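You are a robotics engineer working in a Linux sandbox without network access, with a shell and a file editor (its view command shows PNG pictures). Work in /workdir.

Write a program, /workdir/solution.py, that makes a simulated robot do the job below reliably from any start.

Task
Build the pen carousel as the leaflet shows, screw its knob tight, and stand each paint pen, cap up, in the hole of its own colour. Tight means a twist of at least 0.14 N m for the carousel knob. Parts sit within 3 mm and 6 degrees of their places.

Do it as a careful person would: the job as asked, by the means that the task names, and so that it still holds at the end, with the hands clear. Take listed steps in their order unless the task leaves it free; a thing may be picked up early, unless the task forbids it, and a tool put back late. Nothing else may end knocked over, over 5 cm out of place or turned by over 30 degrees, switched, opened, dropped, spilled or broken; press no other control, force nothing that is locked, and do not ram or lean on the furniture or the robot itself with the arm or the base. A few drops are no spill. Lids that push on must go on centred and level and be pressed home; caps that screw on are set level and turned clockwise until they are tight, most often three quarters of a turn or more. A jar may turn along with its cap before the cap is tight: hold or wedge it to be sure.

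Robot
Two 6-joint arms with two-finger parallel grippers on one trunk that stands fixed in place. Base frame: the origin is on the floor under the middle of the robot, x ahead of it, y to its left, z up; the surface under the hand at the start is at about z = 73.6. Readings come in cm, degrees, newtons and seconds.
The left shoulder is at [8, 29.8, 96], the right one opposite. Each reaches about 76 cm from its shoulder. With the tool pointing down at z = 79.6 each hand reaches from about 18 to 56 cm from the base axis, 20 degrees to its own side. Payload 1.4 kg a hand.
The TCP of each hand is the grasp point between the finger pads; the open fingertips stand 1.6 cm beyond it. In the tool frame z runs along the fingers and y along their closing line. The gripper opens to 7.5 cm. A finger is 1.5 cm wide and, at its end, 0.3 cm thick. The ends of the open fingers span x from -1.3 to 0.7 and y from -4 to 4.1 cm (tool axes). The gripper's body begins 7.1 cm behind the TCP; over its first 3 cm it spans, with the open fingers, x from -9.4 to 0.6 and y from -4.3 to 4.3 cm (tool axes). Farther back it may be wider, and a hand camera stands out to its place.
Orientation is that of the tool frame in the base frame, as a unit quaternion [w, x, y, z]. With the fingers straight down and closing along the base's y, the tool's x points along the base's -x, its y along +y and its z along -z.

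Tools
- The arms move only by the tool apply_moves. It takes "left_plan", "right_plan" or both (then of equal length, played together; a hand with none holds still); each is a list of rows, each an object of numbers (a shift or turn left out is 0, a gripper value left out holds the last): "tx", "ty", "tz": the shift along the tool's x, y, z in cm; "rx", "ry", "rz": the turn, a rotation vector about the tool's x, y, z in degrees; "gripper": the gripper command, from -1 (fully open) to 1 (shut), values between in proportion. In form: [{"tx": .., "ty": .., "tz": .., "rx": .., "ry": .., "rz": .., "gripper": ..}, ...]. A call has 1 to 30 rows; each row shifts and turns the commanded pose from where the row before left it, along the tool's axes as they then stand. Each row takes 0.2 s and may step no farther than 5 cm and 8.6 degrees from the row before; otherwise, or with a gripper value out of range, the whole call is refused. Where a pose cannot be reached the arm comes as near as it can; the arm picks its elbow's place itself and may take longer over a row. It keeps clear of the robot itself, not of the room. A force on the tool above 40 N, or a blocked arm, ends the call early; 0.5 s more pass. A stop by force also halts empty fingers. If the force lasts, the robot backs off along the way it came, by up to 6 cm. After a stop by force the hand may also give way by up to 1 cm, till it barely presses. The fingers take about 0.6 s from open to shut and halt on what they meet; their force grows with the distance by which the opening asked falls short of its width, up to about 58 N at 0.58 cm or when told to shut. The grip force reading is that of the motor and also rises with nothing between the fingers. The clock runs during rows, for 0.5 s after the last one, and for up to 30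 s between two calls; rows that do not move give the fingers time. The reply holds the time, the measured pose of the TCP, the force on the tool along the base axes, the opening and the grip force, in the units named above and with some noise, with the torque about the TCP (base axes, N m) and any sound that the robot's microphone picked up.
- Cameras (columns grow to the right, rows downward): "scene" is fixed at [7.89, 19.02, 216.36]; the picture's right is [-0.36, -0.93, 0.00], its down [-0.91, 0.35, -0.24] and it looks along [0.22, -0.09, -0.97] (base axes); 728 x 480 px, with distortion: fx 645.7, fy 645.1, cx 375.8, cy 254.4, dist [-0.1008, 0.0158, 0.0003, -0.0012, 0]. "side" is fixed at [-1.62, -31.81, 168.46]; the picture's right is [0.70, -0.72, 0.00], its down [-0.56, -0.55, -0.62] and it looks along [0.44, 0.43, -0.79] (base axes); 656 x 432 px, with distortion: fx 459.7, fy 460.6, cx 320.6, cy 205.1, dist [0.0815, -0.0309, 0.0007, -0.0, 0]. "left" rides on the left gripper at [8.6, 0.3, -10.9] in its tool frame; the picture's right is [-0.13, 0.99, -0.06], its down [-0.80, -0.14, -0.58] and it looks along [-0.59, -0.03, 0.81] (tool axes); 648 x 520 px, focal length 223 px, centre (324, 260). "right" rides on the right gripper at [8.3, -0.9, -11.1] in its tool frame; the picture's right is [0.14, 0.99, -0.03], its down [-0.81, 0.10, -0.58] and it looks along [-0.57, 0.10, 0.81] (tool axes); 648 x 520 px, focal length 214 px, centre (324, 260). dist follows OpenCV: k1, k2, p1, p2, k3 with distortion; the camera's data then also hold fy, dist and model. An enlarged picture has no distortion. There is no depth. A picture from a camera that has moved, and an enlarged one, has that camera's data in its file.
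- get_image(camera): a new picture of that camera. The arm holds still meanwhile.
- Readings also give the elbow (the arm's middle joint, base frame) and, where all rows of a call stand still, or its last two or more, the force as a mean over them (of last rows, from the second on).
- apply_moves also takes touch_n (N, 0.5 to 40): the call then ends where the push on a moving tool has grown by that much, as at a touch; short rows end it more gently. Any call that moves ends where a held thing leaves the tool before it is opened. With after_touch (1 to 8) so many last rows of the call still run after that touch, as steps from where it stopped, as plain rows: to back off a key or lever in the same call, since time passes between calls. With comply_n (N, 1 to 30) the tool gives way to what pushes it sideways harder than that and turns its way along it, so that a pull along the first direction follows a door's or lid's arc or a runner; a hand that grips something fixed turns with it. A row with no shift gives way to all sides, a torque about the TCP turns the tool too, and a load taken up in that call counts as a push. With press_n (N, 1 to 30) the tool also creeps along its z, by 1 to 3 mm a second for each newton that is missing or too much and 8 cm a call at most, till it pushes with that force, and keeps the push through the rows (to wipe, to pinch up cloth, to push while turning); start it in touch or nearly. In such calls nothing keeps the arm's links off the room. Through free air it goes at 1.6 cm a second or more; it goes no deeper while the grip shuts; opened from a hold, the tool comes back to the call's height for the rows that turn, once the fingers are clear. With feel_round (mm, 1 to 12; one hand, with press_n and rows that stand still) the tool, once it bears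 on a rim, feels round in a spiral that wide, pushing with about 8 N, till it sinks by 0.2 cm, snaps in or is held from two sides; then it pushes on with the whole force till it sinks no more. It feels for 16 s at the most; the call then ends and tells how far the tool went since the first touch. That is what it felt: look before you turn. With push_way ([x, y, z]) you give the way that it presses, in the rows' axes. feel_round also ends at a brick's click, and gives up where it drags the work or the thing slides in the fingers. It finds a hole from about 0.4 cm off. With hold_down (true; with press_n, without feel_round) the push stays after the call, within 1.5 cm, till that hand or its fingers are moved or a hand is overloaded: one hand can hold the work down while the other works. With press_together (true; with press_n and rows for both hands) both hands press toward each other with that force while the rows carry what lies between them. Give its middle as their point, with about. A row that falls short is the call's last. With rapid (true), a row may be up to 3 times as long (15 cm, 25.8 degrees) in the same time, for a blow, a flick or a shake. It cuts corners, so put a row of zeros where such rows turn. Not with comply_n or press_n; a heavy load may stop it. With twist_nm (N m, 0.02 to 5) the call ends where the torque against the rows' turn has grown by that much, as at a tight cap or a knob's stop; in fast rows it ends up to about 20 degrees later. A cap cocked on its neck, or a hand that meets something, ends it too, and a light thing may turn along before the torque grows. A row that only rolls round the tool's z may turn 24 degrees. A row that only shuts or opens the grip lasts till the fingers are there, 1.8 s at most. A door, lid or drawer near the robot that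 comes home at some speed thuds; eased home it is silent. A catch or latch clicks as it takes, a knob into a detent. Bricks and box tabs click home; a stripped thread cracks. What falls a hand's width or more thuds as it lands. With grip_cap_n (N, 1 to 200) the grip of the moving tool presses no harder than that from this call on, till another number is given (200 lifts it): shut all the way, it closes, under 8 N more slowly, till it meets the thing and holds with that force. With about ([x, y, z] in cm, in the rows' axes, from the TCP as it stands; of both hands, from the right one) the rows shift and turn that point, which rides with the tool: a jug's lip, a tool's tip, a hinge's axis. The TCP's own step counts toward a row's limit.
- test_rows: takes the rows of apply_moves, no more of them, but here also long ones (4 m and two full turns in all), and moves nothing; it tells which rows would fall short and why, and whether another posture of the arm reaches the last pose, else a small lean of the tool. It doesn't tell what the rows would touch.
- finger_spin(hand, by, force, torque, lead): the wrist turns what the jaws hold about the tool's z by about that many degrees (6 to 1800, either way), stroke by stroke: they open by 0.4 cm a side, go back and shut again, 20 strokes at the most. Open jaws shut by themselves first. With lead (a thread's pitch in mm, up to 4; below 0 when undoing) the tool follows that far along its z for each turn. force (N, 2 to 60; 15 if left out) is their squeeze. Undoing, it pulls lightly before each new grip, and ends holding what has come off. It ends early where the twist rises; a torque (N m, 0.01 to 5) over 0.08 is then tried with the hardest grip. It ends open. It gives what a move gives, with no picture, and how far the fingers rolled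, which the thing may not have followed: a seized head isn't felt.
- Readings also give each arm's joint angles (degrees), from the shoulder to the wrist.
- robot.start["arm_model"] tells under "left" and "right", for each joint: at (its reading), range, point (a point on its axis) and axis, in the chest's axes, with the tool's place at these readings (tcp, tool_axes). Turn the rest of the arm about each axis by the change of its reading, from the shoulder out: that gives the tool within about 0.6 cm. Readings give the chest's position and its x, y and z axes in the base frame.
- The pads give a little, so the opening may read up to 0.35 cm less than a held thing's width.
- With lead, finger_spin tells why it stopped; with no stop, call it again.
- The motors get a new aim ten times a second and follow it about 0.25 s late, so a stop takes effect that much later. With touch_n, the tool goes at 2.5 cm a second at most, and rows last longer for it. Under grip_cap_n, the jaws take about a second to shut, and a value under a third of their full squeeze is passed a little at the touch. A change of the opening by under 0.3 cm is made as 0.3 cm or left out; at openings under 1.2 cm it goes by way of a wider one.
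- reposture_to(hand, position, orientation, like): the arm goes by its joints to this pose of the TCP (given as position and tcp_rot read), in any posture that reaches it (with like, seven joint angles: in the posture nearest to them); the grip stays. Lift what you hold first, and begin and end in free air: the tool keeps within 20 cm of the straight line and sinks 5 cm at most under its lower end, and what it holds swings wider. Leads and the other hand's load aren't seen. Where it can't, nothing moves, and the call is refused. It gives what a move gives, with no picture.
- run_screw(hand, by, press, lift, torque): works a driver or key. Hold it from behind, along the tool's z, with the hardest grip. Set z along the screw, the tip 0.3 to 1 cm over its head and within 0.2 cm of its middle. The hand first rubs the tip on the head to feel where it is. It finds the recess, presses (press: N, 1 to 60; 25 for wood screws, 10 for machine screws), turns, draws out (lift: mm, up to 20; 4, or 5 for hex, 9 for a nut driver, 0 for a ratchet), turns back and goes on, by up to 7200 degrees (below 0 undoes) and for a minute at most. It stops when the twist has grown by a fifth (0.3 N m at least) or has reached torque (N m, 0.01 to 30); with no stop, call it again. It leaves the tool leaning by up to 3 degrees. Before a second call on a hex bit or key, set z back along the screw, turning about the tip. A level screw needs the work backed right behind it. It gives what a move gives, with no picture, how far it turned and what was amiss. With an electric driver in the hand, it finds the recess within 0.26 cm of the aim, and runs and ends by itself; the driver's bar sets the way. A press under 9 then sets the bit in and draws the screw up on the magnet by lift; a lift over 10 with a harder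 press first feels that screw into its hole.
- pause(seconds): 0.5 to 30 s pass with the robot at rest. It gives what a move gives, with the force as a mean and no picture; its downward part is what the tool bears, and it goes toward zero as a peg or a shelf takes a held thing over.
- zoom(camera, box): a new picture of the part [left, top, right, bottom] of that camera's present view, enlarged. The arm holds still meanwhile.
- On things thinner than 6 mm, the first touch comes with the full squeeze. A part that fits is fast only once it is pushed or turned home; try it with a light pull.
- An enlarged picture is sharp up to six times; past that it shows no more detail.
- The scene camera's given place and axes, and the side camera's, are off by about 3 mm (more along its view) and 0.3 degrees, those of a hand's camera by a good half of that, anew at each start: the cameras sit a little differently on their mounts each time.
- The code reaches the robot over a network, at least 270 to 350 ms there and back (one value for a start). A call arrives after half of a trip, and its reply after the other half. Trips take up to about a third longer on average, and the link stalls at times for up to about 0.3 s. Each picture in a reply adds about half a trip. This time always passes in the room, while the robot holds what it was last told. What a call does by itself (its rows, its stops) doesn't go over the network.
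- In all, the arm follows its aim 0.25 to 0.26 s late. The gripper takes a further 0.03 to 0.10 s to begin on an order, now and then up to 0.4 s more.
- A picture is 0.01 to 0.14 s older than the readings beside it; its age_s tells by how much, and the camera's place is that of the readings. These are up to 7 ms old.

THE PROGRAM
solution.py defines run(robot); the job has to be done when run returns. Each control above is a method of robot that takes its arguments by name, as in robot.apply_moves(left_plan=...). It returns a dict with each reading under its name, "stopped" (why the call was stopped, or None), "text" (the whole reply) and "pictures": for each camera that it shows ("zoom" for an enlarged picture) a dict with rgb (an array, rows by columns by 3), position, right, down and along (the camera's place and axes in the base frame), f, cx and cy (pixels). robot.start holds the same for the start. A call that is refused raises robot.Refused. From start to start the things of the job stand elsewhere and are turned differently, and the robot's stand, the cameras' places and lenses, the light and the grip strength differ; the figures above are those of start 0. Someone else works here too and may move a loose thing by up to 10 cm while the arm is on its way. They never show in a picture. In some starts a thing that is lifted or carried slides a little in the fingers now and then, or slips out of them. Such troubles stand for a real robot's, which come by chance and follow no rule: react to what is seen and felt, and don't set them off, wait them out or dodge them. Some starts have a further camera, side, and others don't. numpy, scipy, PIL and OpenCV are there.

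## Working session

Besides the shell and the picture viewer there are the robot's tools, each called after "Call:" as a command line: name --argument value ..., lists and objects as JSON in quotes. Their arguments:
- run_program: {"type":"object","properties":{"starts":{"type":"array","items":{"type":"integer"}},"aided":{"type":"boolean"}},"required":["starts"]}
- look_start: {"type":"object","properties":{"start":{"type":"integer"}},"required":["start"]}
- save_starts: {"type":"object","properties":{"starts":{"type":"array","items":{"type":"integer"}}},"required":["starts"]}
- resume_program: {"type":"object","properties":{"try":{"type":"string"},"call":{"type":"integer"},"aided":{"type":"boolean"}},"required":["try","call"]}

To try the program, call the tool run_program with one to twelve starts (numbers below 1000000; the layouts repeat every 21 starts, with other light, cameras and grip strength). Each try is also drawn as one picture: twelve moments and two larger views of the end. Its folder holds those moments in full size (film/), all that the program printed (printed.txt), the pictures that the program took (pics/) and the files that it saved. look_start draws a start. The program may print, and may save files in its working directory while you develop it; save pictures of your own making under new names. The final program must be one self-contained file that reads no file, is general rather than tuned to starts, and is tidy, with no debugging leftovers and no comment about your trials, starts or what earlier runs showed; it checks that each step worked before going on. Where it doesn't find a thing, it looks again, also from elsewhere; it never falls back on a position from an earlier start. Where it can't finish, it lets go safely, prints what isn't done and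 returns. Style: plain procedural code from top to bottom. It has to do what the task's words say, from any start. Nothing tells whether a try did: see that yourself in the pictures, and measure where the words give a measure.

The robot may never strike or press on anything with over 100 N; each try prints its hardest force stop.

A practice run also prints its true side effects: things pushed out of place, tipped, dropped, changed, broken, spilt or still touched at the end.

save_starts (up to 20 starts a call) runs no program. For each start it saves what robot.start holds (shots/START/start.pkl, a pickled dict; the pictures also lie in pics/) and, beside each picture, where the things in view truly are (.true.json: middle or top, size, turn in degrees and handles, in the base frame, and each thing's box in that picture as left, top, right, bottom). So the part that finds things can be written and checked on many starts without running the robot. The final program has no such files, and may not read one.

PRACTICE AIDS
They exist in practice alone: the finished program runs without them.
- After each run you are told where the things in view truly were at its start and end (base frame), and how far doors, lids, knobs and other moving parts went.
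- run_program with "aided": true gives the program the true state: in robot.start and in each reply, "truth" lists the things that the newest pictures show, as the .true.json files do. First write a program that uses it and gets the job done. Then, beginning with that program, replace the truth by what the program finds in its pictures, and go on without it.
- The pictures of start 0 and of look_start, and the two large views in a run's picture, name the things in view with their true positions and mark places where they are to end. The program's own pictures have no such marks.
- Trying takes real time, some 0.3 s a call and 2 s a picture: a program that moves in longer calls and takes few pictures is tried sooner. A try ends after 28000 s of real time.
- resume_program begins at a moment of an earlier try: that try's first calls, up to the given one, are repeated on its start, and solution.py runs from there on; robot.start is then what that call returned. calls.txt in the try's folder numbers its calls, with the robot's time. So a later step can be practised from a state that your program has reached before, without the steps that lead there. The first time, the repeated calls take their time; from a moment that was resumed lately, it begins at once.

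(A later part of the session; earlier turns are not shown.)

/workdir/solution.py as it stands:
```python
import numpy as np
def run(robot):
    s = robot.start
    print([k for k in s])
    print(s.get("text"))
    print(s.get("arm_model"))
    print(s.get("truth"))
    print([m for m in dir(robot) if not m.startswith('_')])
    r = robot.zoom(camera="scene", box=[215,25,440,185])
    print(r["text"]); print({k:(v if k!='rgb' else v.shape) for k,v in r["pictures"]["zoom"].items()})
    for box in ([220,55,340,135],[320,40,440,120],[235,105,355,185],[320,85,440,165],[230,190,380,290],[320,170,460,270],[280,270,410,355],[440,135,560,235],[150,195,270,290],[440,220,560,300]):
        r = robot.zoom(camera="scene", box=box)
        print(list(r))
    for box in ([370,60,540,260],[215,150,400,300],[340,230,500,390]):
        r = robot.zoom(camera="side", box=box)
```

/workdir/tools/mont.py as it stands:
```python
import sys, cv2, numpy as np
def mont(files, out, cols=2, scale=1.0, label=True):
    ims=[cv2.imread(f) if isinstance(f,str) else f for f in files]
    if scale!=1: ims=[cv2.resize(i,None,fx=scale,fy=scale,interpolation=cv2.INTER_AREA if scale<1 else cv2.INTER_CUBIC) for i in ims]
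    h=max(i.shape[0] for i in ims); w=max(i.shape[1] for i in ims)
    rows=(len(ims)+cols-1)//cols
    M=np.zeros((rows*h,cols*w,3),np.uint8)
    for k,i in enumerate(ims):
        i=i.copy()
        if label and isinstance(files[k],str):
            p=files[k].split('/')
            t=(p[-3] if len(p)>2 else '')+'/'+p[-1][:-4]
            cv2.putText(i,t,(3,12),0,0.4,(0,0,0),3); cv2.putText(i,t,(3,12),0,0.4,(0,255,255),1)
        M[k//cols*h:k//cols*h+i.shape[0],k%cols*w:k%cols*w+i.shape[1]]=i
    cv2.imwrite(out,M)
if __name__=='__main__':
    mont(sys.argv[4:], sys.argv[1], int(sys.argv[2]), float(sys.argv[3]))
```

View /workdir/v/a.png

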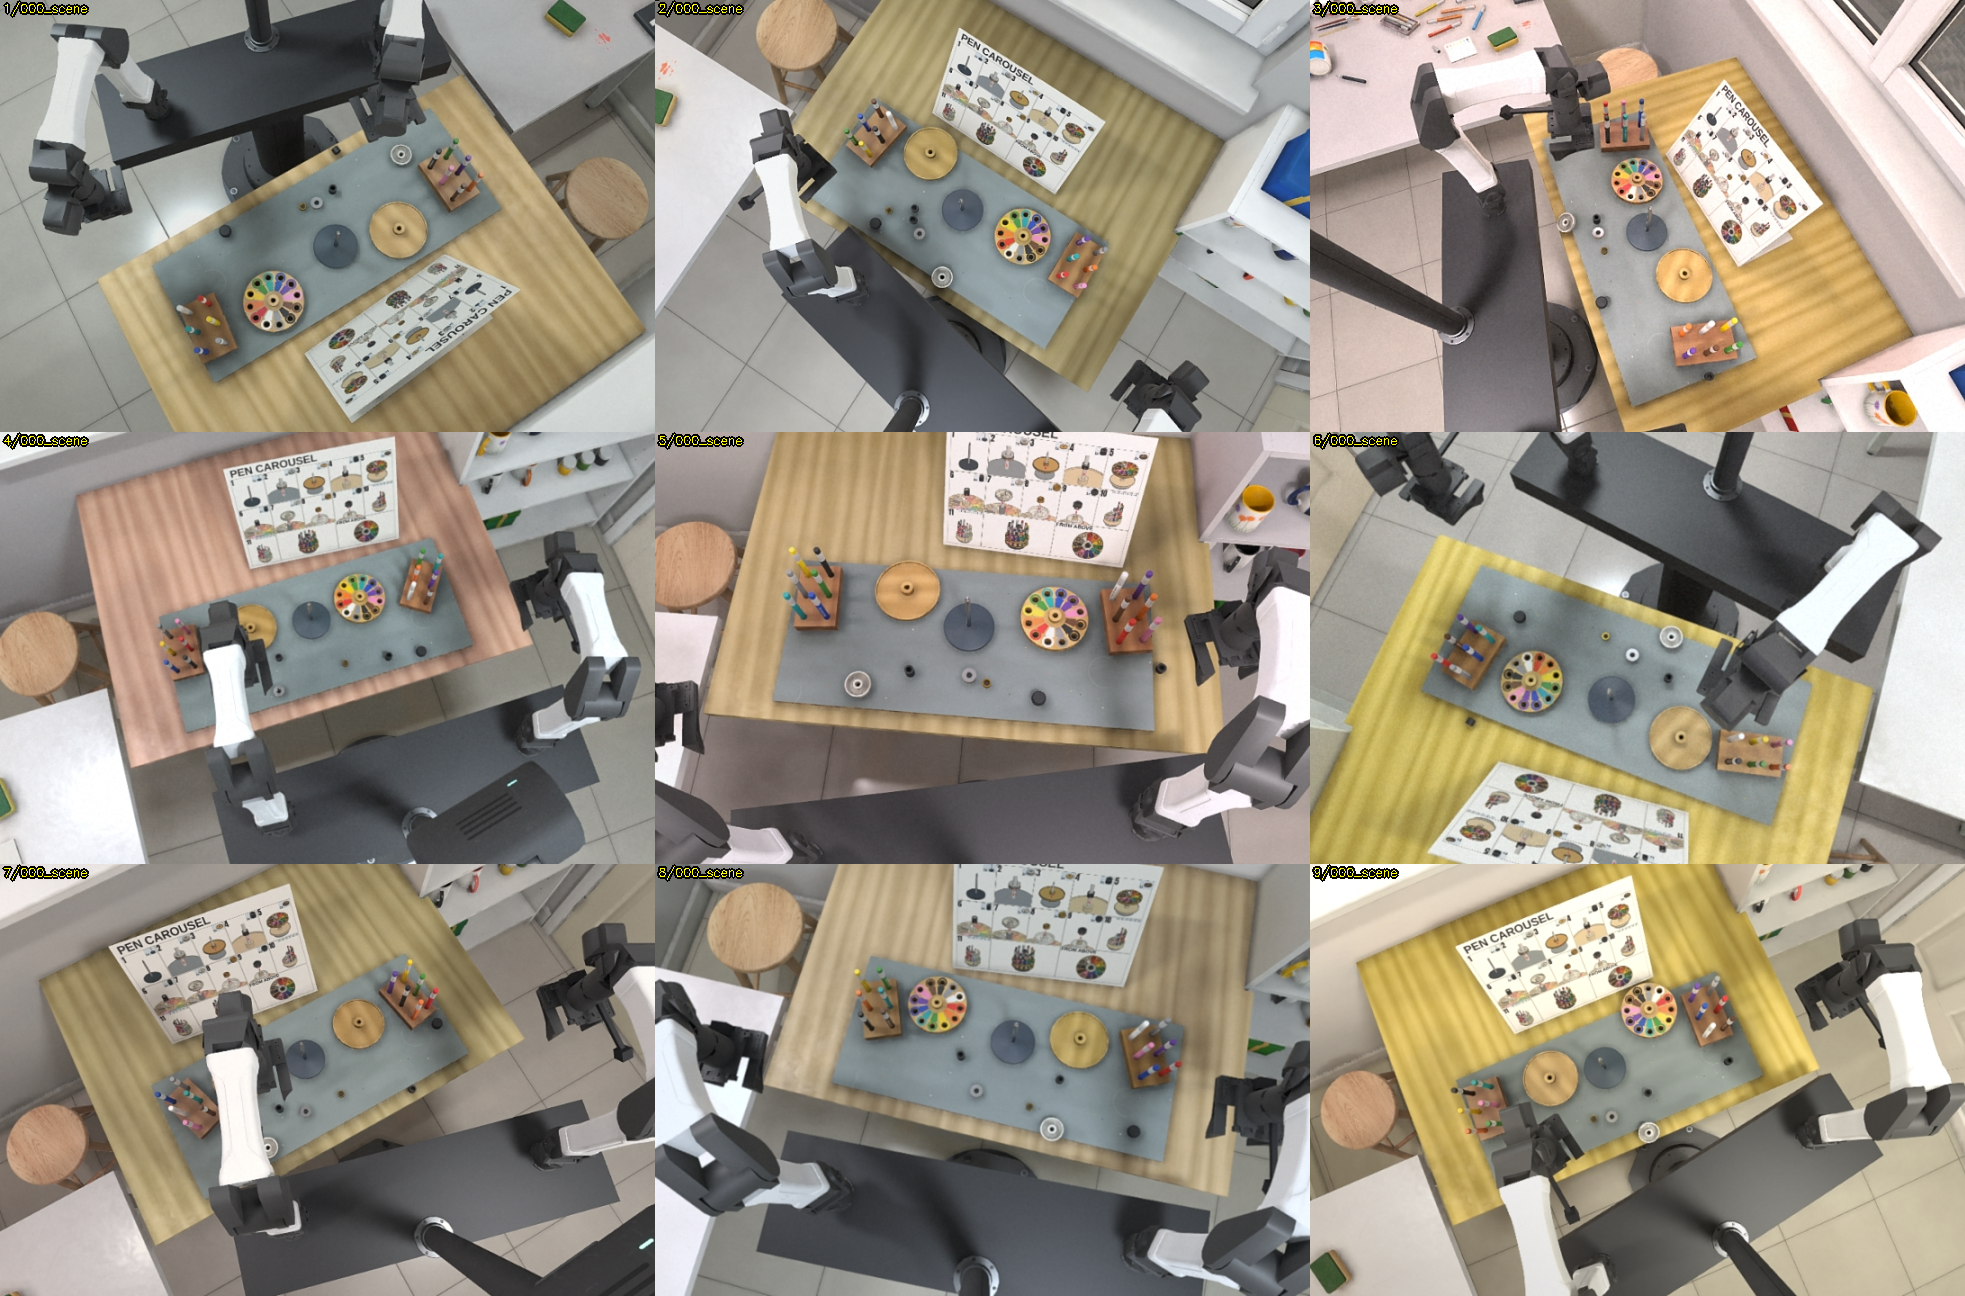

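View /workdir/v/b.png

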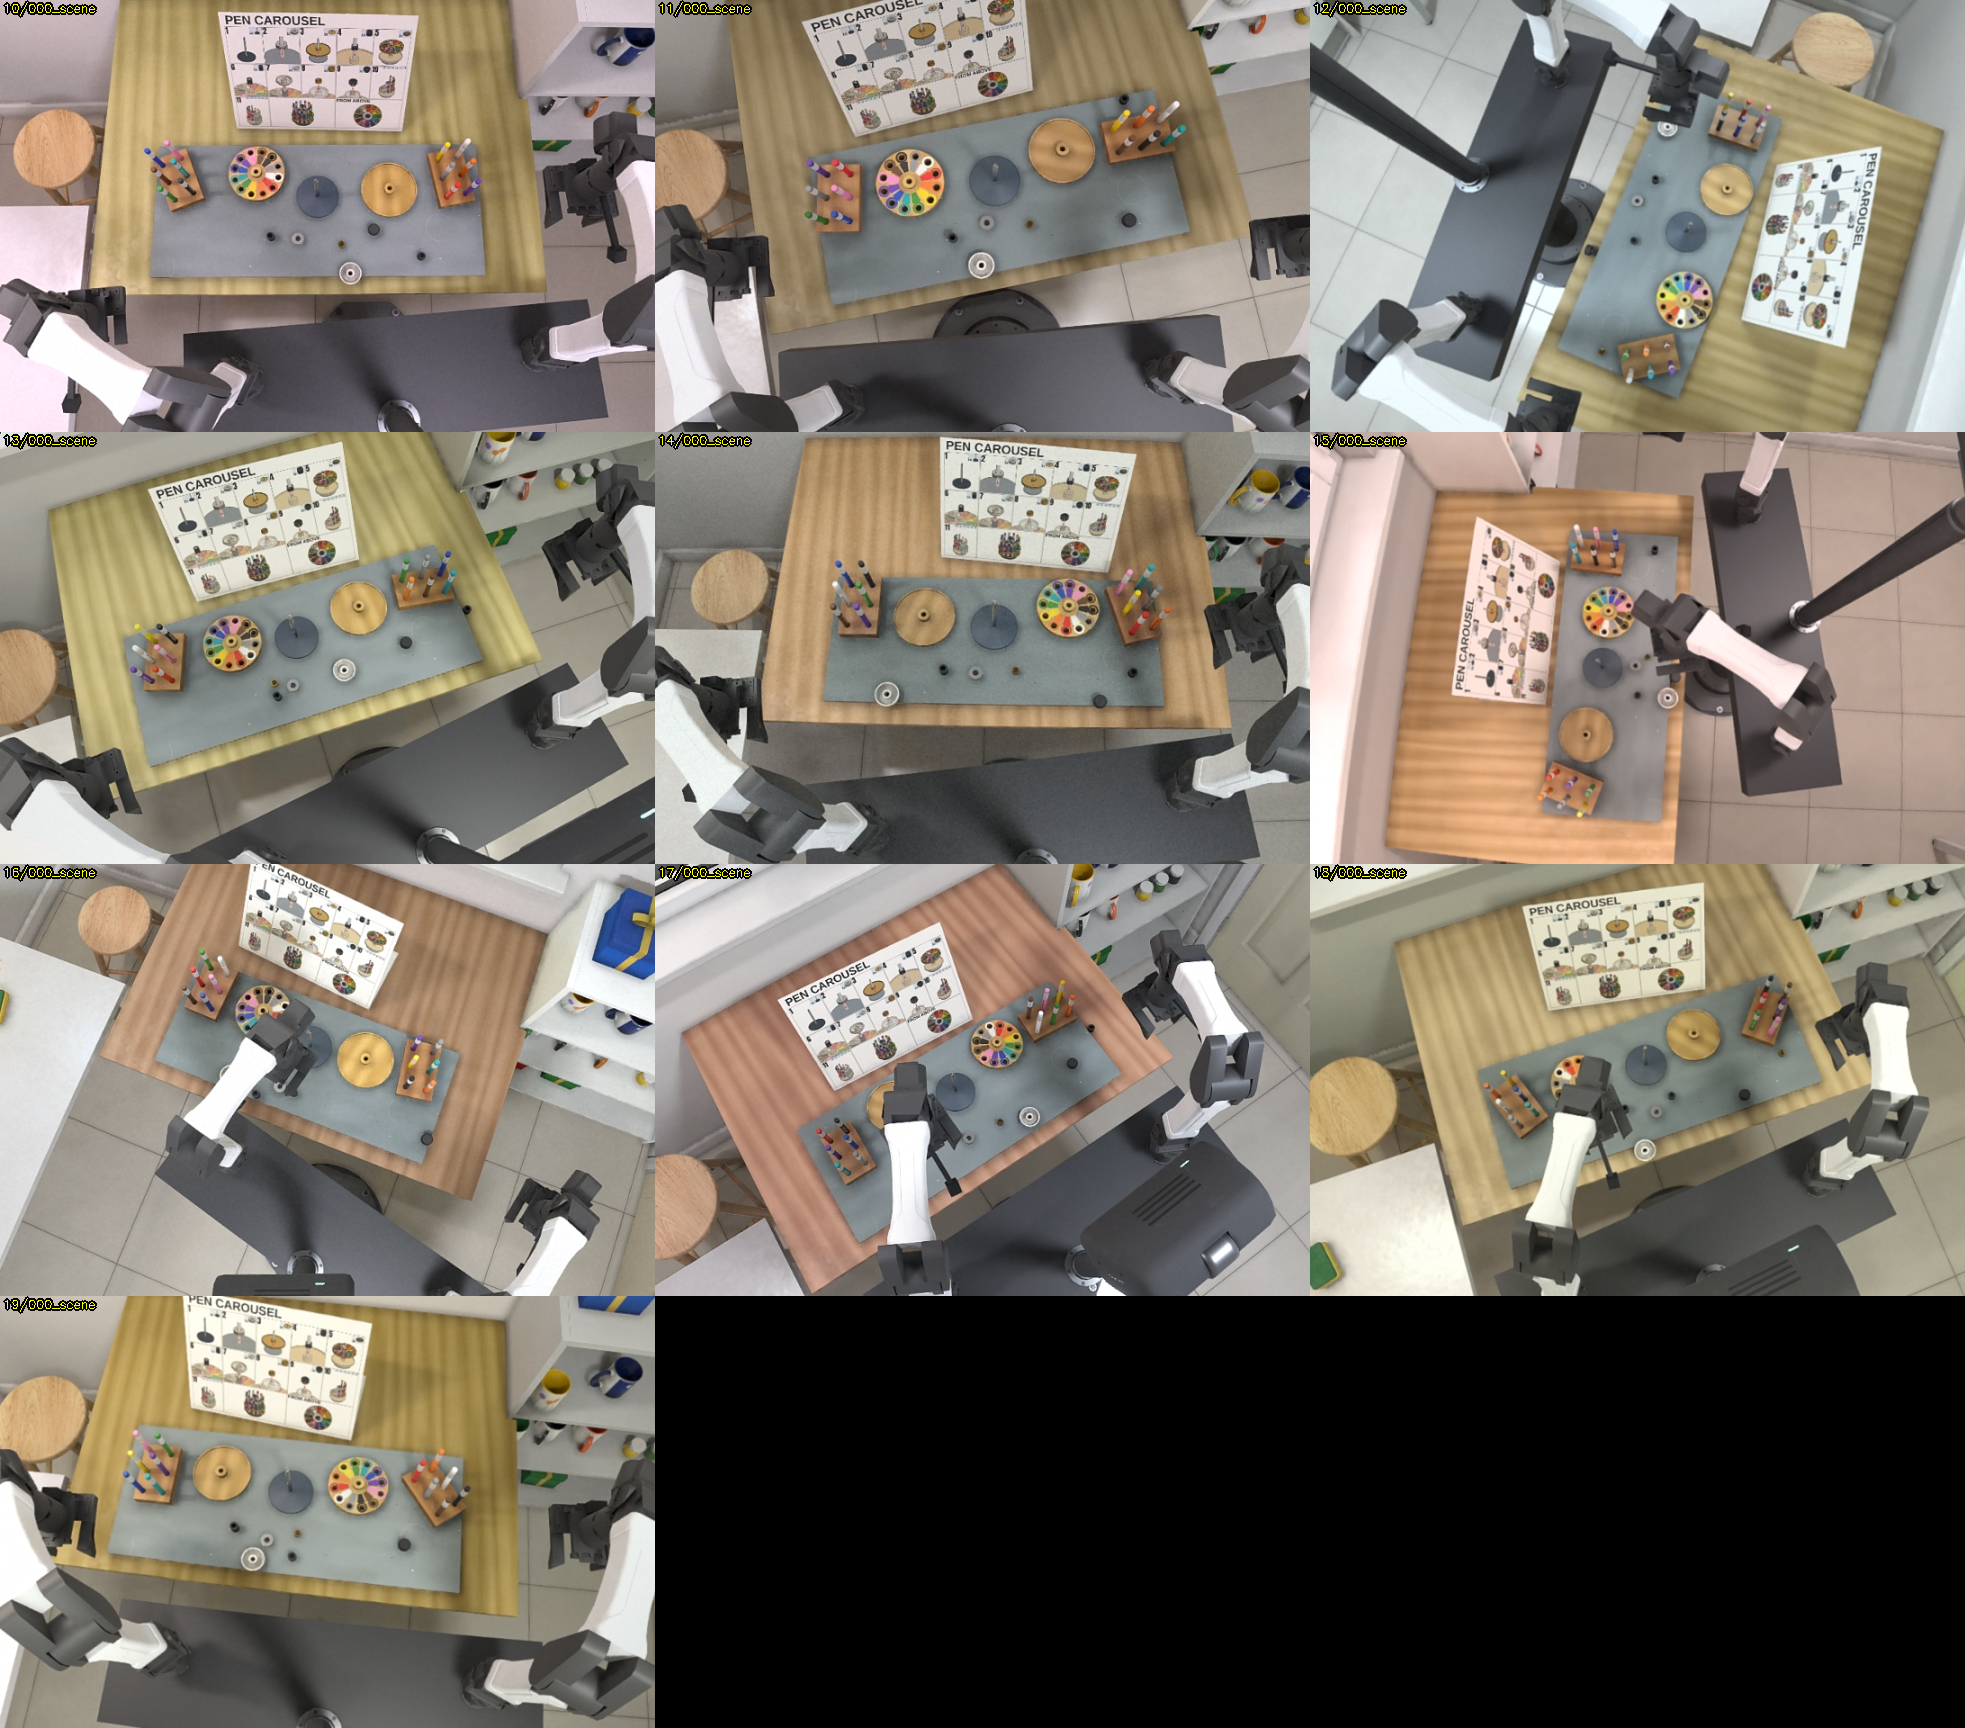

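```bash
cd /workdir; python3 - <<'EOF'
import pickle, json, numpy as np
from scipy.spatial.transform import Rotation as Ro
np.set_printoptions(precision=2, suppress=True, linewidth=200)
def fk(m,q):
    R=np.eye(3);t=np.zeros(3);P=[];A=[]
    for i in (0,1,3,4,5,6):
        a=np.array(m['axis'][i]);a/=np.linalg.norm(a);p=np.array(m['point'][i])
        P.append(R@p+t);A.append(R@a)
        r=Ro.from_rotvec(a*np.radians(q[i]-m['at'][i])).as_matrix()
        t=t+R@(p-r@p);R=R@r
    return R@m['tcp']+t,R@np.array(m['tool_axes']).T,np.array(P),np.array(A)
for i in range(20):
    s=pickle.load(open(f'shots/{i}/start.pkl','rb'))
    o=f"{i} chest {s['chest position']} "
    for h in ('left','right'):
        q=s[h+'_tcp_rot'];R=Ro.from_quat(q[1:]+q[:1]).as_matrix();c=s['pictures'][h]
        o+=f" | {R.T@(c['position']-s[h+'_position'])} {R.T@c['along']} {c['f']} {c['rgb'].shape[:2]} {'dist' in c}"
    print(o)
    if i in(0,5):
        for h in ('left','right'):
            p,R,P,A=fk(s['arm_model'][h],[0,0,0,90,90,90,0]);print(h,p,R.ravel());print(np.c_[P,A])
print({k:v for k,v in s['pictures']['scene'].items() if k!='rgb'}, s['left_joint angles'], s['left_tcp_rot'])
EOF
python3 tools/mont.py v/a.png 4 0.7 shots/{1,3,10,17,18,7}/pics/000_{left,right}.png
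```

```text
0 chest [0.01, -0.01, 96.0]  | [  8.57   0.19 -10.87] [-0.59 -0.03  0.81] 223.2 (520, 648) False | [  8.36  -0.89 -11.17] [-0.57  0.1   0.81] 213.5 (520, 648) False
left [28.1  30.    8.37] [-1.  0.  0.  0.  1.  0. -0.  0. -1.]
[[ 6.   30.   -4.09  0.    0.   -1.  ]
 [ 8.   30.    0.    0.    1.    0.  ]
 [ 7.99 30.   26.4   0.    1.    0.  ]
 [32.5  29.99 32.41  0.    1.   -0.  ]
 [36.45 30.   25.    1.   -0.    0.  ]
 [32.49 30.   21.48 -0.   -0.    1.  ]]
right [ 28.11 -30.     8.37] [-1. -0. -0. -0.  1. -0. -0. -0. -1.]
[[  6.   -30.    -4.09   0.     0.     1.  ]
 [  8.   -29.99   0.    -0.     1.     0.  ]
 [  8.   -29.99  26.4   -0.     1.    -0.  ]
 [ 32.5  -29.99  32.4   -0.     1.     0.  ]
 [ 36.45 -30.    25.    -1.    -0.     0.  ]
 [ 32.5  -30.    21.47  -0.    -0.    -1.  ]]
1 chest [-0.01, 0.01, 96.0]  | [  7.99   0.41 -11.22] [-0.58 -0.02  0.81] 248.9 (520, 648) False | [  8.12  -1.18 -11.01] [-0.67  0.03  0.74] 205.6 (520, 648) False
2 chest [-0.0, 0.01, 96.01]  | [  8.03   1.19 -10.86] [-0.56 -0.07  0.82] 245.3 (520, 648) False | [  8.59  -0.92 -10.98] [-0.59  0.03  0.81] 206.9 (520, 648) False
3 chest [-0.0, -0.0, 95.99]  | [  7.85   0.71 -10.68] [-0.6  -0.01  0.8 ] 227.0 (520, 648) False | [  8.23  -0.53 -10.76] [-0.57  0.1   0.81] 206.9 (520, 648) False
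4 chest [0.01, 0.01, 96.0]  | [  8.66   0.4  -11.11] [-0.59 -0.08  0.8 ] 196.9 (520, 648) False | [  8.01  -0.65 -10.98] [-0.54  0.06  0.84] 205.2 (520, 648) False
5 chest [-0.0, 0.01, 95.99]  | [  7.55   0.87 -10.9 ] [-0.58  0.01  0.82] 223.9 (520, 648) False | [  8.29  -1.25 -10.84] [-0.65  0.08  0.75] 240.3 (520, 648) False
left [28.1  30.    8.37] [-1. -0. -0. -0.  1. -0.  0. -0. -1.]
[[ 6.   30.   -4.09  0.    0.   -1.  ]
 [ 8.   30.    0.   -0.    1.    0.  ]
 [ 8.   29.99 26.4  -0.    1.    0.  ]
 [32.5  30.   32.39 -0.    1.    0.  ]
 [36.46 30.   25.    1.    0.   -0.  ]
 [32.5  30.   21.46  0.    0.    1.  ]]
right [ 28.1  -30.     8.36] [-1.  0.  0.  0.  1. -0. -0. -0. -1.]
[[  6.   -30.    -4.09   0.     0.     1.  ]
 [  8.   -30.     0.    -0.     1.     0.  ]
 [  8.01 -30.    26.4   -0.     1.    -0.  ]
 [ 32.5  -29.99  32.4   -0.     1.    -0.  ]
 [ 36.45 -30.    25.    -1.    -0.    -0.  ]
 [ 32.5  -30.    21.47   0.    -0.    -1.  ]]
6 chest [0.01, 0.0, 95.97]  | [  8.17   0.57 -10.6 ] [-0.61 -0.07  0.79] 207.7 (520, 648) False | [  8.42  -0.67 -10.91] [-0.6   0.04  0.8 ] 247.4 (520, 648) False
7 chest [-0.0, -0.01, 96.0]  | [  8.34   0.35 -11.22] [-0.66 -0.04  0.75] 244.4 (520, 648) False | [  7.87  -0.42 -10.71] [-0.65  0.02  0.76] 216.7 (520, 648) False
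8 chest [0.01, -0.01, 96.01]  | [  7.74   0.14 -10.92] [-0.66 -0.02  0.75] 215.3 (520, 648) False | [  8.15  -0.69 -11.22] [-0.56 -0.01  0.83] 241.9 (520, 648) False
9 chest [-0.02, 0.0, 95.99]  | [  7.93   0.51 -10.63] [-0.65 -0.03  0.76] 213.7 (520, 648) False | [  8.25  -1.33 -10.77] [-0.66  0.11  0.74] 232.6 (520, 648) False
10 chest [0.0, 0.01, 96.02]  | [  7.43   0.63 -10.63] [-0.58  0.01  0.82] 225.9 (520, 648) False | [  8.08  -0.82 -10.86] [-0.62  0.04  0.78] 219.1 (520, 648) False
11 chest [0.01, -0.01, 96.0]  | [  8.09   1.06 -10.85] [-0.56 -0.07  0.83] 233.2 (520, 648) False | [  8.11  -0.44 -11.18] [-0.6   0.09  0.79] 206.1 (520, 648) False
12 chest [0.01, 0.0, 96.0]  | [  8.01   0.48 -10.95] [-0.57 -0.09  0.82] 211.5 (520, 648) False | [  8.02  -0.89 -10.84] [-0.67  0.05  0.74] 232.7 (520, 648) False
13 chest [-0.01, -0.0, 96.01]  | [  8.07   1.07 -10.77] [-0.57 -0.01  0.82] 231.6 (520, 648) False | [  7.85  -0.87 -10.96] [-0.68  0.05  0.74] 218.7 (520, 648) False
14 chest [0.0, 0.0, 96.0]  | [  7.45   0.8  -10.66] [-0.68 -0.06  0.74] 240.9 (520, 648) False | [  8.59  -0.25 -10.94] [-0.6  0.1  0.8] 212.6 (520, 648) False
15 chest [0.0, 0.0, 96.0]  | [  7.97   1.19 -10.63] [-0.65 -0.02  0.76] 233.3 (520, 648) False | [  8.13  -1.07 -11.06] [-0.65  0.05  0.76] 239.6 (520, 648) False
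16 chest [-0.01, 0.0, 96.0]  | [  7.91   1.17 -11.03] [-0.57 -0.09  0.82] 234.5 (520, 648) False | [  8.48  -0.64 -10.81] [-0.55  0.    0.84] 235.2 (520, 648) False
17 chest [-0.01, -0.0, 96.0]  | [  8.37   0.72 -11.26] [-0.66 -0.05  0.75] 204.0 (520, 648) False | [  7.85  -1.29 -11.1 ] [-0.56  0.11  0.82] 233.4 (520, 648) False
18 chest [0.0, 0.01, 95.98]  | [  7.94   1.09 -11.18] [-0.67 -0.1   0.73] 199.2 (520, 648) False | [  7.76  -0.58 -10.8 ] [-0.65  0.07  0.76] 238.3 (520, 648) False
19 chest [-0.0, 0.01, 96.0]  | [  8.26   0.97 -10.67] [-0.54 -0.04  0.84] 217.0 (520, 648) False | [  8.44  -0.85 -10.91] [-0.61  0.04  0.79] 214.1 (520, 648) False
{'position': array([  8.39,   0.12, 186.74]), 'right': array([ 0.1 , -0.99,  0.  ]), 'down': array([-0.95, -0.1 , -0.31]), 'along': array([ 0.31,  0.03, -0.95]), 'f': 543.1, 'cx': 360.5, 'cy': 231.9, 'fy': 543.9, 'dist': array([-0.09,  0.02, -0.  , -0.  ,  0.  ]), 'model': 'radial', 'age_s': 0.098} [-43.2, 3.1, 0.0, 100.8, 75.6, 90.7, -43.2] [-0.001, 0.0, 1.0, 0.007]
```

View /workdir/v/a.png

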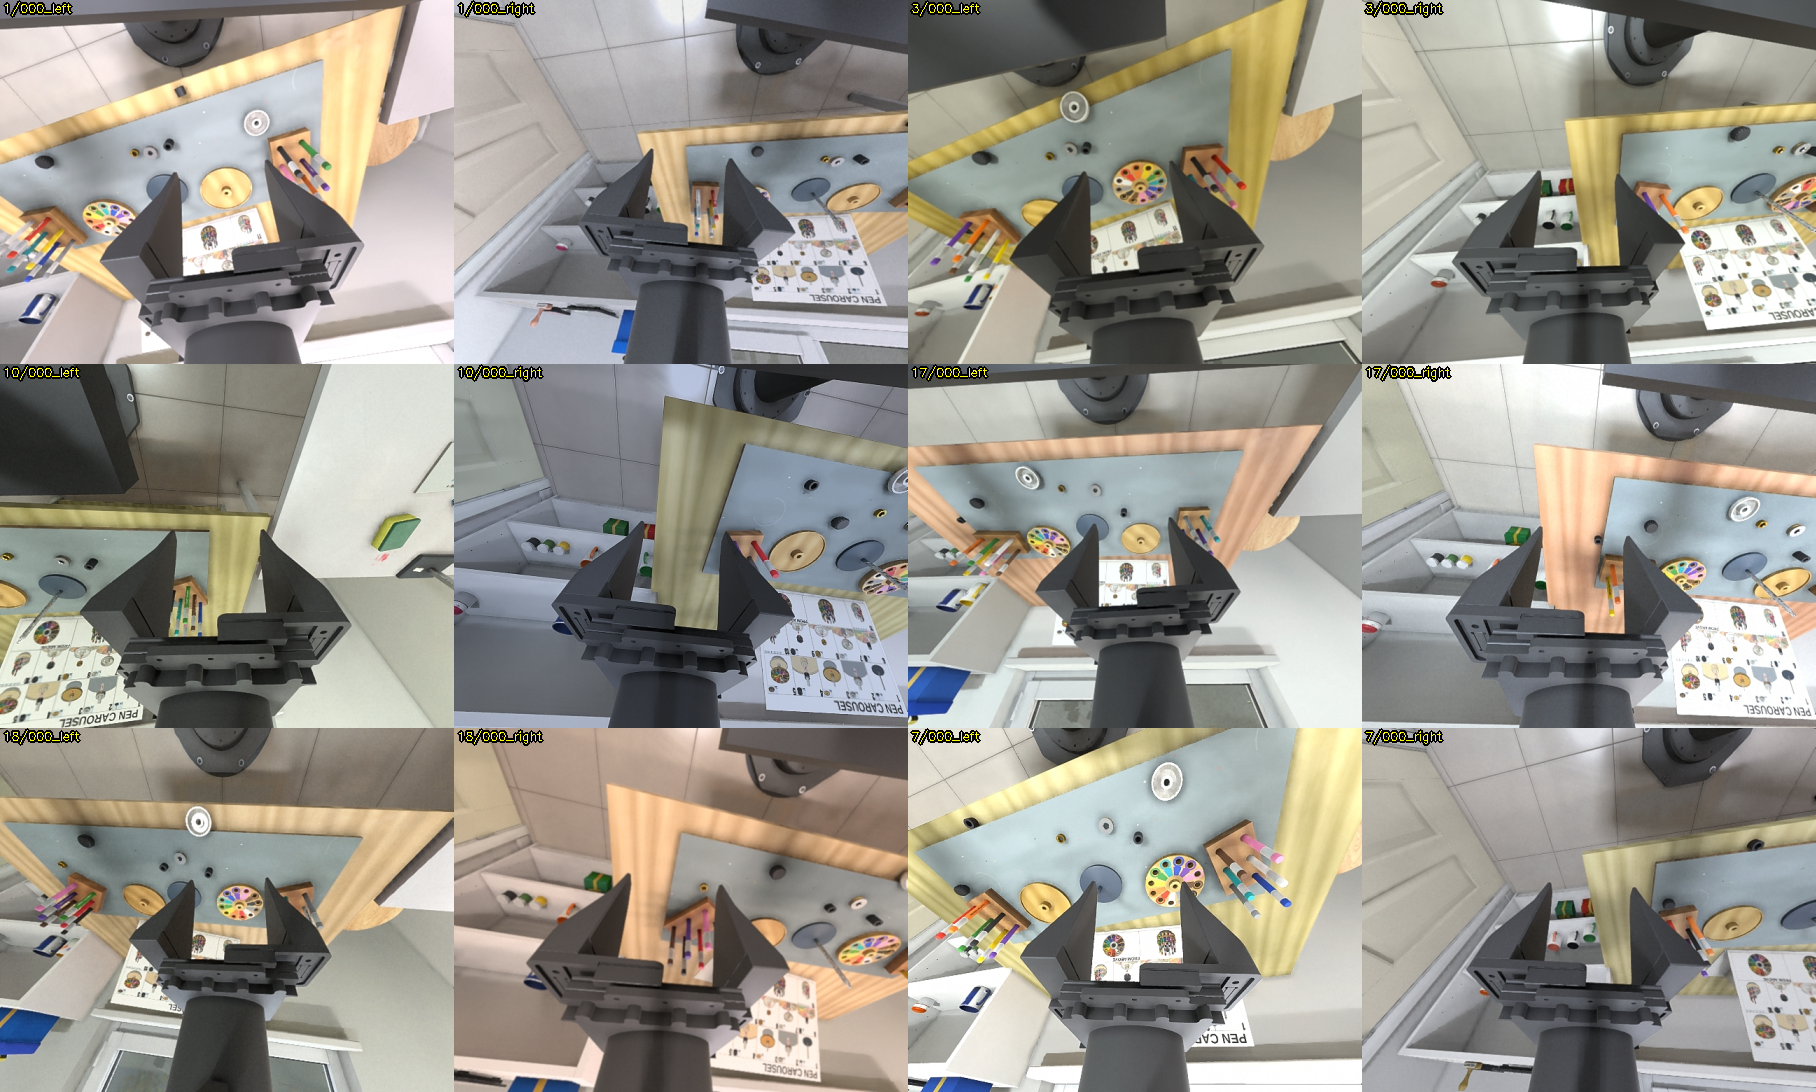

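```bash
cd /workdir; mkdir -p dev; cat > dev/kin.py <<'EOF'
import numpy as np, time, pickle, cv2
from scipy.spatial.transform import Rotation
np.set_printoptions(precision=2, suppress=True, linewidth=200)
SIDE = {"left": 1, "right": -1}
DOWN = np.diag([-1.0, 1.0, -1.0])
def rot(axis, deg):
    return Rotation.from_rotvec(np.radians(deg) * np.eye(3)["xyz".index(axis)]).as_matrix()
def fk(hand, a):
    R = rot("z", a[0]); p = np.array([6, 30 * SIDE[hand], 96.0]) + R @ [2, 0, 0]
    for ax, ang, link in (("y", a[1], [0, 0, 26.4]), ("y", a[2], [24.5, 0, 6.0]), ("y", a[3], [0, 0, -7.4]), ("x", a[4], [0, 0, 0]), ("z", a[5], [-4.4, 0, -16.63])):
        R = R @ rot(ax, ang); p = p + R @ link
    return p, R @ DOWN
def ik(hand, p, R):
    w = p - R @ [4.4, 0, 16.63] - [6, 30 * SIDE[hand], 96.0]
    a1 = np.degrees(np.arctan2(w[1], w[0]))
    pitch, a5, a6 = Rotation.from_matrix(rot("z", -a1) @ R @ DOWN).as_euler("YXZ", degrees=True)
    r = np.hypot(w[0], w[1]) - 2 + 7.4 * np.sin(np.radians(pitch)); z = w[2] + 7.4 * np.cos(np.radians(pitch))
    L1, L2 = 26.4, np.hypot(24.5, 6); d = np.hypot(r, z)
    if d > L1 + L2 or d < 3: return None
    bend = np.degrees(np.arccos((d * d - L1 * L1 - L2 * L2) / (2 * L1 * L2)))
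    a2 = np.degrees(np.arctan2(r, z) - np.arccos((d * d + L1 * L1 - L2 * L2) / (2 * d * L1)))
    a3 = bend - np.degrees(np.arctan2(24.5, 6))
    return np.array([a1, a2, a3, pitch - a2 - a3, a5, a6])
def joints(hand, r):
    q = r[hand + "_joint angles"]; s = SIDE[hand]
    return np.array([-s * q[0], q[1], q[3] - 90, q[4] - 90, s * (q[5] - 90), s * q[6]])
def pose(hand, r):
    q = r[hand + "_tcp_rot"]
    return np.array(r[hand + "_position"]), Rotation.from_quat(list(q[1:]) + [q[0]]).as_matrix()
def tool(yaw, lean):
    return rot("z", yaw) @ rot("y", -lean) @ DOWN
def row(p0, R0, p1, R1):
    t = R0.T @ (p1 - p0); v = Rotation.from_matrix(R0.T @ R1).as_rotvec(degrees=True)
    return dict(zip(("tx", "ty", "tz", "rx", "ry", "rz"), map(float, np.r_[t, v])))
def azim(hand,p): return np.degrees(np.arctan2(p[1]-30*SIDE[hand],p[0]-6))
EOF
cat > dev/e1.py <<'EOF'
def run(robot):
    cmd={h:pose(h,robot.start) for h in SIDE}; log=[]
    def go(h,p,R,n=None,still=0,**kw):
        a0=ik(h,*cmd[h]);a1=ik(h,np.array(p,float),R)
        if n is None: n=int(max(np.abs(a1-a0).max()/4,np.linalg.norm(p-cmd[h][0])/2.5))+1
        rows=[]
        for k in range(1,n+1):
            nx=fk(h,a0+(a1-a0)*k/n);rows.append(row(*cmd[h],*nx));cmd[h]=nx
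        rows+=[{"tx":0}]*still
        t=time.time();r=robot.apply_moves(**{h+"_plan":rows},**kw);t=time.time()-t
        m=pose(h,r)
        print(f"{r['t']} real {t:.1f} n {n} cmd",cmd[h][0],'err',m[0]-cmd[h][0],'a',a1,'da',ik(h,*m)-a1,'F',r[h+'_force'],r['stopped'])
        return r
    h='left'
    print(ik(h,*cmd[h]),joints(h,robot.start))
    r=go(h,*cmd[h]);print(r['text']);print(type(r),type(r['pictures']),list(r['pictures']))
    p=np.array([42,14,97.]);R=tool(azim(h,p),28)
    r=go(h,p,R);print(r['text'])
    for k in range(2): go(h,p,R)
    t=time.time();r=robot.pause(seconds=2);print(r['text'],time.time()-t)
    for d in ([.1,0,0],[-.1,0,0],[0,.1,0],[0,-.1,0],[0,0,.1],[0,0,-.1]):
        print(d)
        for k in range(6):
            p=p+np.array(d)*(1 if k<4 else 3);go(h,p,R)
    t=time.time();r=robot.get_image(camera='left');print(r['text'],time.time()-t,list(r)); r['pictures']['left']['rgb']; print(time.time()-t)
    t=time.time();r=robot.zoom(camera='left',box=[200,150,450,350]);print(r['text'],time.time()-t,list(r)); r['pictures']['zoom']['rgb']; print(time.time()-t)
    print(robot.test_rows(left_plan=[{"tz":30}])['text'])
EOF
cat dev/kin.py dev/e1.py > solution.py
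```

```text
(no output)
```

Call:
run_program --starts '[0]'

```text
start 0: the program ran to its end; ended at 50 s after 44 calls; force stops 0; side effects: none; picture: runs/004_start0/film.png
truly, at the start (base frame, cm): thrust bearing middle [35.2, 16.2, 75.3], turned 35.0 degrees; pen tray middle [51.9, 28.0, 75.8], turned 15.0 degrees; short spacer middle [34.3, 11.7, 75.5], turned 39.0 degrees; colour wheel middle [47.7, -6.0, 76.1], turned -146.0 degrees; long spacer middle [34.3, 20.9, 76.0], turned 82.0 degrees; nib dish middle [29.8, 27.8, 75.5], turned 86.0 degrees; brass collar middle [33.3, 5.5, 75.3], turned 163.0 degrees; red paint pen middle [57.8, 44.0, 81.9], turned 124.0 degrees; orange paint pen middle [61.7, 41.0, 81.9], turned -54.0 degrees; yellow paint pen middle [53.9, 47.1, 81.9], turned -20.0 degrees; green paint pen middle [40.0, -22.2, 81.9], turned 115.0 degrees; teal paint pen middle [50.9, -23.9, 81.9], turned -70.0 degrees; blue paint pen middle [41.5, -26.9, 81.9], turned 111.0 degrees; purple paint pen middle [50.8, 43.2, 81.9], turned 168.0 degrees; pink paint pen middle [44.7, -20.7, 81.9], turned -1.0 degrees; brown paint pen middle [54.7, 40.1, 81.9], turned -113.0 degrees
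truly, at the end (base frame, cm): thrust bearing middle [35.2, 16.2, 75.3], turned 35.0 degrees; pen tray middle [51.9, 28.0, 75.8], turned 15.0 degrees; short spacer middle [34.3, 11.7, 75.5], turned 39.0 degrees; colour wheel middle [47.7, -6.0, 76.1], turned -146.0 degrees; long spacer middle [34.3, 20.9, 76.0], turned 82.0 degrees; nib dish middle [29.8, 27.8, 75.5], turned 86.0 degrees; brass collar middle [33.3, 5.5, 75.3], turned 163.0 degrees; red paint pen middle [57.8, 44.0, 81.9], turned 124.0 degrees; orange paint pen middle [61.7, 41.0, 81.9], turned -54.0 degrees; yellow paint pen middle [53.9, 47.1, 81.9], turned -20.0 degrees; green paint pen middle [40.0, -22.2, 81.9], turned 115.0 degrees; teal paint pen middle [50.9, -23.9, 81.9], turned -70.0 degrees; blue paint pen middle [41.5, -26.9, 81.9], turned 111.0 degrees; purple paint pen middle [50.8, 43.2, 81.9], turned 168.0 degrees; pink paint pen middle [44.7, -20.7, 81.9], turned -1.0 degrees; brown paint pen middle [54.7, 40.1, 81.9], turned -113.0 degrees
[0.01 0.1  0.04] a [-23.96  10.54   7.02 -45.56   0.     0.  ] da [ 0.25 -0.14  0.09 -0.03 -0.34 -0.35] F [0.0, 0.4, 0.0] None
[0, 0, 0.1]
36.1 real 0.5 n 1 cmd [42.  14.  97.1] err [0.05 0.07 0.04] a [-23.96  10.53   6.81 -45.34   0.     0.  ] da [ 0.16 -0.11  0.09 -0.14 -0.15 -0.2 ] F [0.0, -1.0, -0.8] None
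37.1 real 0.5 n 1 cmd [42.  14.  97.2] err [0.1  0.03 0.06] a [-23.96  10.52   6.59 -45.11   0.     0.  ] da [ 0.14  0.02 -0.11 -0.07 -0.13 -0.17] F [-1.3, -0.3, 0.1] None
38.2 real 0.6 n 1 cmd [42.  14.  97.3] err [ 0.05 -0.02 -0.04] a [-23.96  10.5    6.38 -44.89   0.     0.  ] da [ 0.04  0.07  0.02 -0.15 -0.11 -0.08] F [0.4, 0.1, 0.0] None
39.3 real 0.8 n 1 cmd [42.  14.  97.4] err [ 0.05 -0.02 -0.15] a [-23.96  10.49   6.17 -44.66   0.     0.  ] da [ 0.04  0.09  0.26 -0.4  -0.11 -0.08] F [-0.4, 0.1, 0.9] None
40.4 real 0.6 n 1 cmd [42.  14.  97.7] err [ 0.07 -0.11 -0.09] a [-23.96  10.46   5.52 -43.98   0.     0.  ] da [-0.09  0.1   0.13 -0.4  -0.03  0.03] F [-1.0, 0.2, 0.5] None
41.4 real 0.5 n 1 cmd [42. 14. 98.] err [ 0.08 -0.09 -0.04] a [-23.96  10.44   4.86 -43.31   0.     0.  ] da [-0.05  0.1   0.02 -0.29 -0.04 -0.01] F [-0.4, 0.2, 0.9] None
[0, 0, -0.1]
42.5 real 0.5 n 1 cmd [42.  14.  97.9] err [ 0.05 -0.07  0.02] a [-23.96  10.45   5.08 -43.53   0.     0.  ] da [-0.03  0.11 -0.16 -0.01 -0.08 -0.02] F [1.0, -0.3, 0.2] None
43.5 real 0.5 n 1 cmd [42.  14.  97.8] err [ 0.05 -0.07  0.11] a [-23.96  10.45   5.3  -43.76   0.     0.  ] da [-0.03  0.1  -0.36  0.2  -0.08 -0.02] F [-0.2, 0.5, -0.1] None
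44.6 real 0.9 n 1 cmd [42.  14.  97.7] err [ 0.06 -0.07  0.17] a [-23.96  10.46   5.52 -43.98   0.     0.  ] da [-0.03  0.12 -0.51  0.34 -0.08 -0.02] F [-0.7, 0.3, 0.3] None
45.7 real 0.5 n 1 cmd [42.  14.  97.6] err [ 0.04 -0.05  0.14] a [-23.96  10.47   5.74 -44.21   0.     0.  ] da [-0.01  0.06 -0.38  0.26 -0.09 -0.04] F [0.4, 0.1, 1.0] None
46.9 real 0.6 n 1 cmd [42.  14.  97.3] err [ 0.13 -0.08  0.21] a [-23.96  10.5    6.38 -44.89   0.     0.  ] da [ 0.01  0.26 -0.77  0.45 -0.1  -0.05] F [0.4, 0.7, 0.4] None
47.9 real 0.6 n 1 cmd [42. 14. 97.] err [-0.03 -0.04 -0.01] a [-23.96  10.54   7.02 -45.56   0.     0.  ] da [-0.02  0.14 -0.2   0.25 -0.13  0.  ] F [0.3, -0.5, 0.3] None
taken 0.7455406188964844 ['stopped', 'text', 'taken', 'pictures']
0.7455883026123047
2.59 times; it has an f, cx and cy of its own 0.7563662528991699 ['stopped', 'text', '2.59 times; it has an f, cx and cy of its own', 'pictures']
0.7564089298248291
every row is in reach
```

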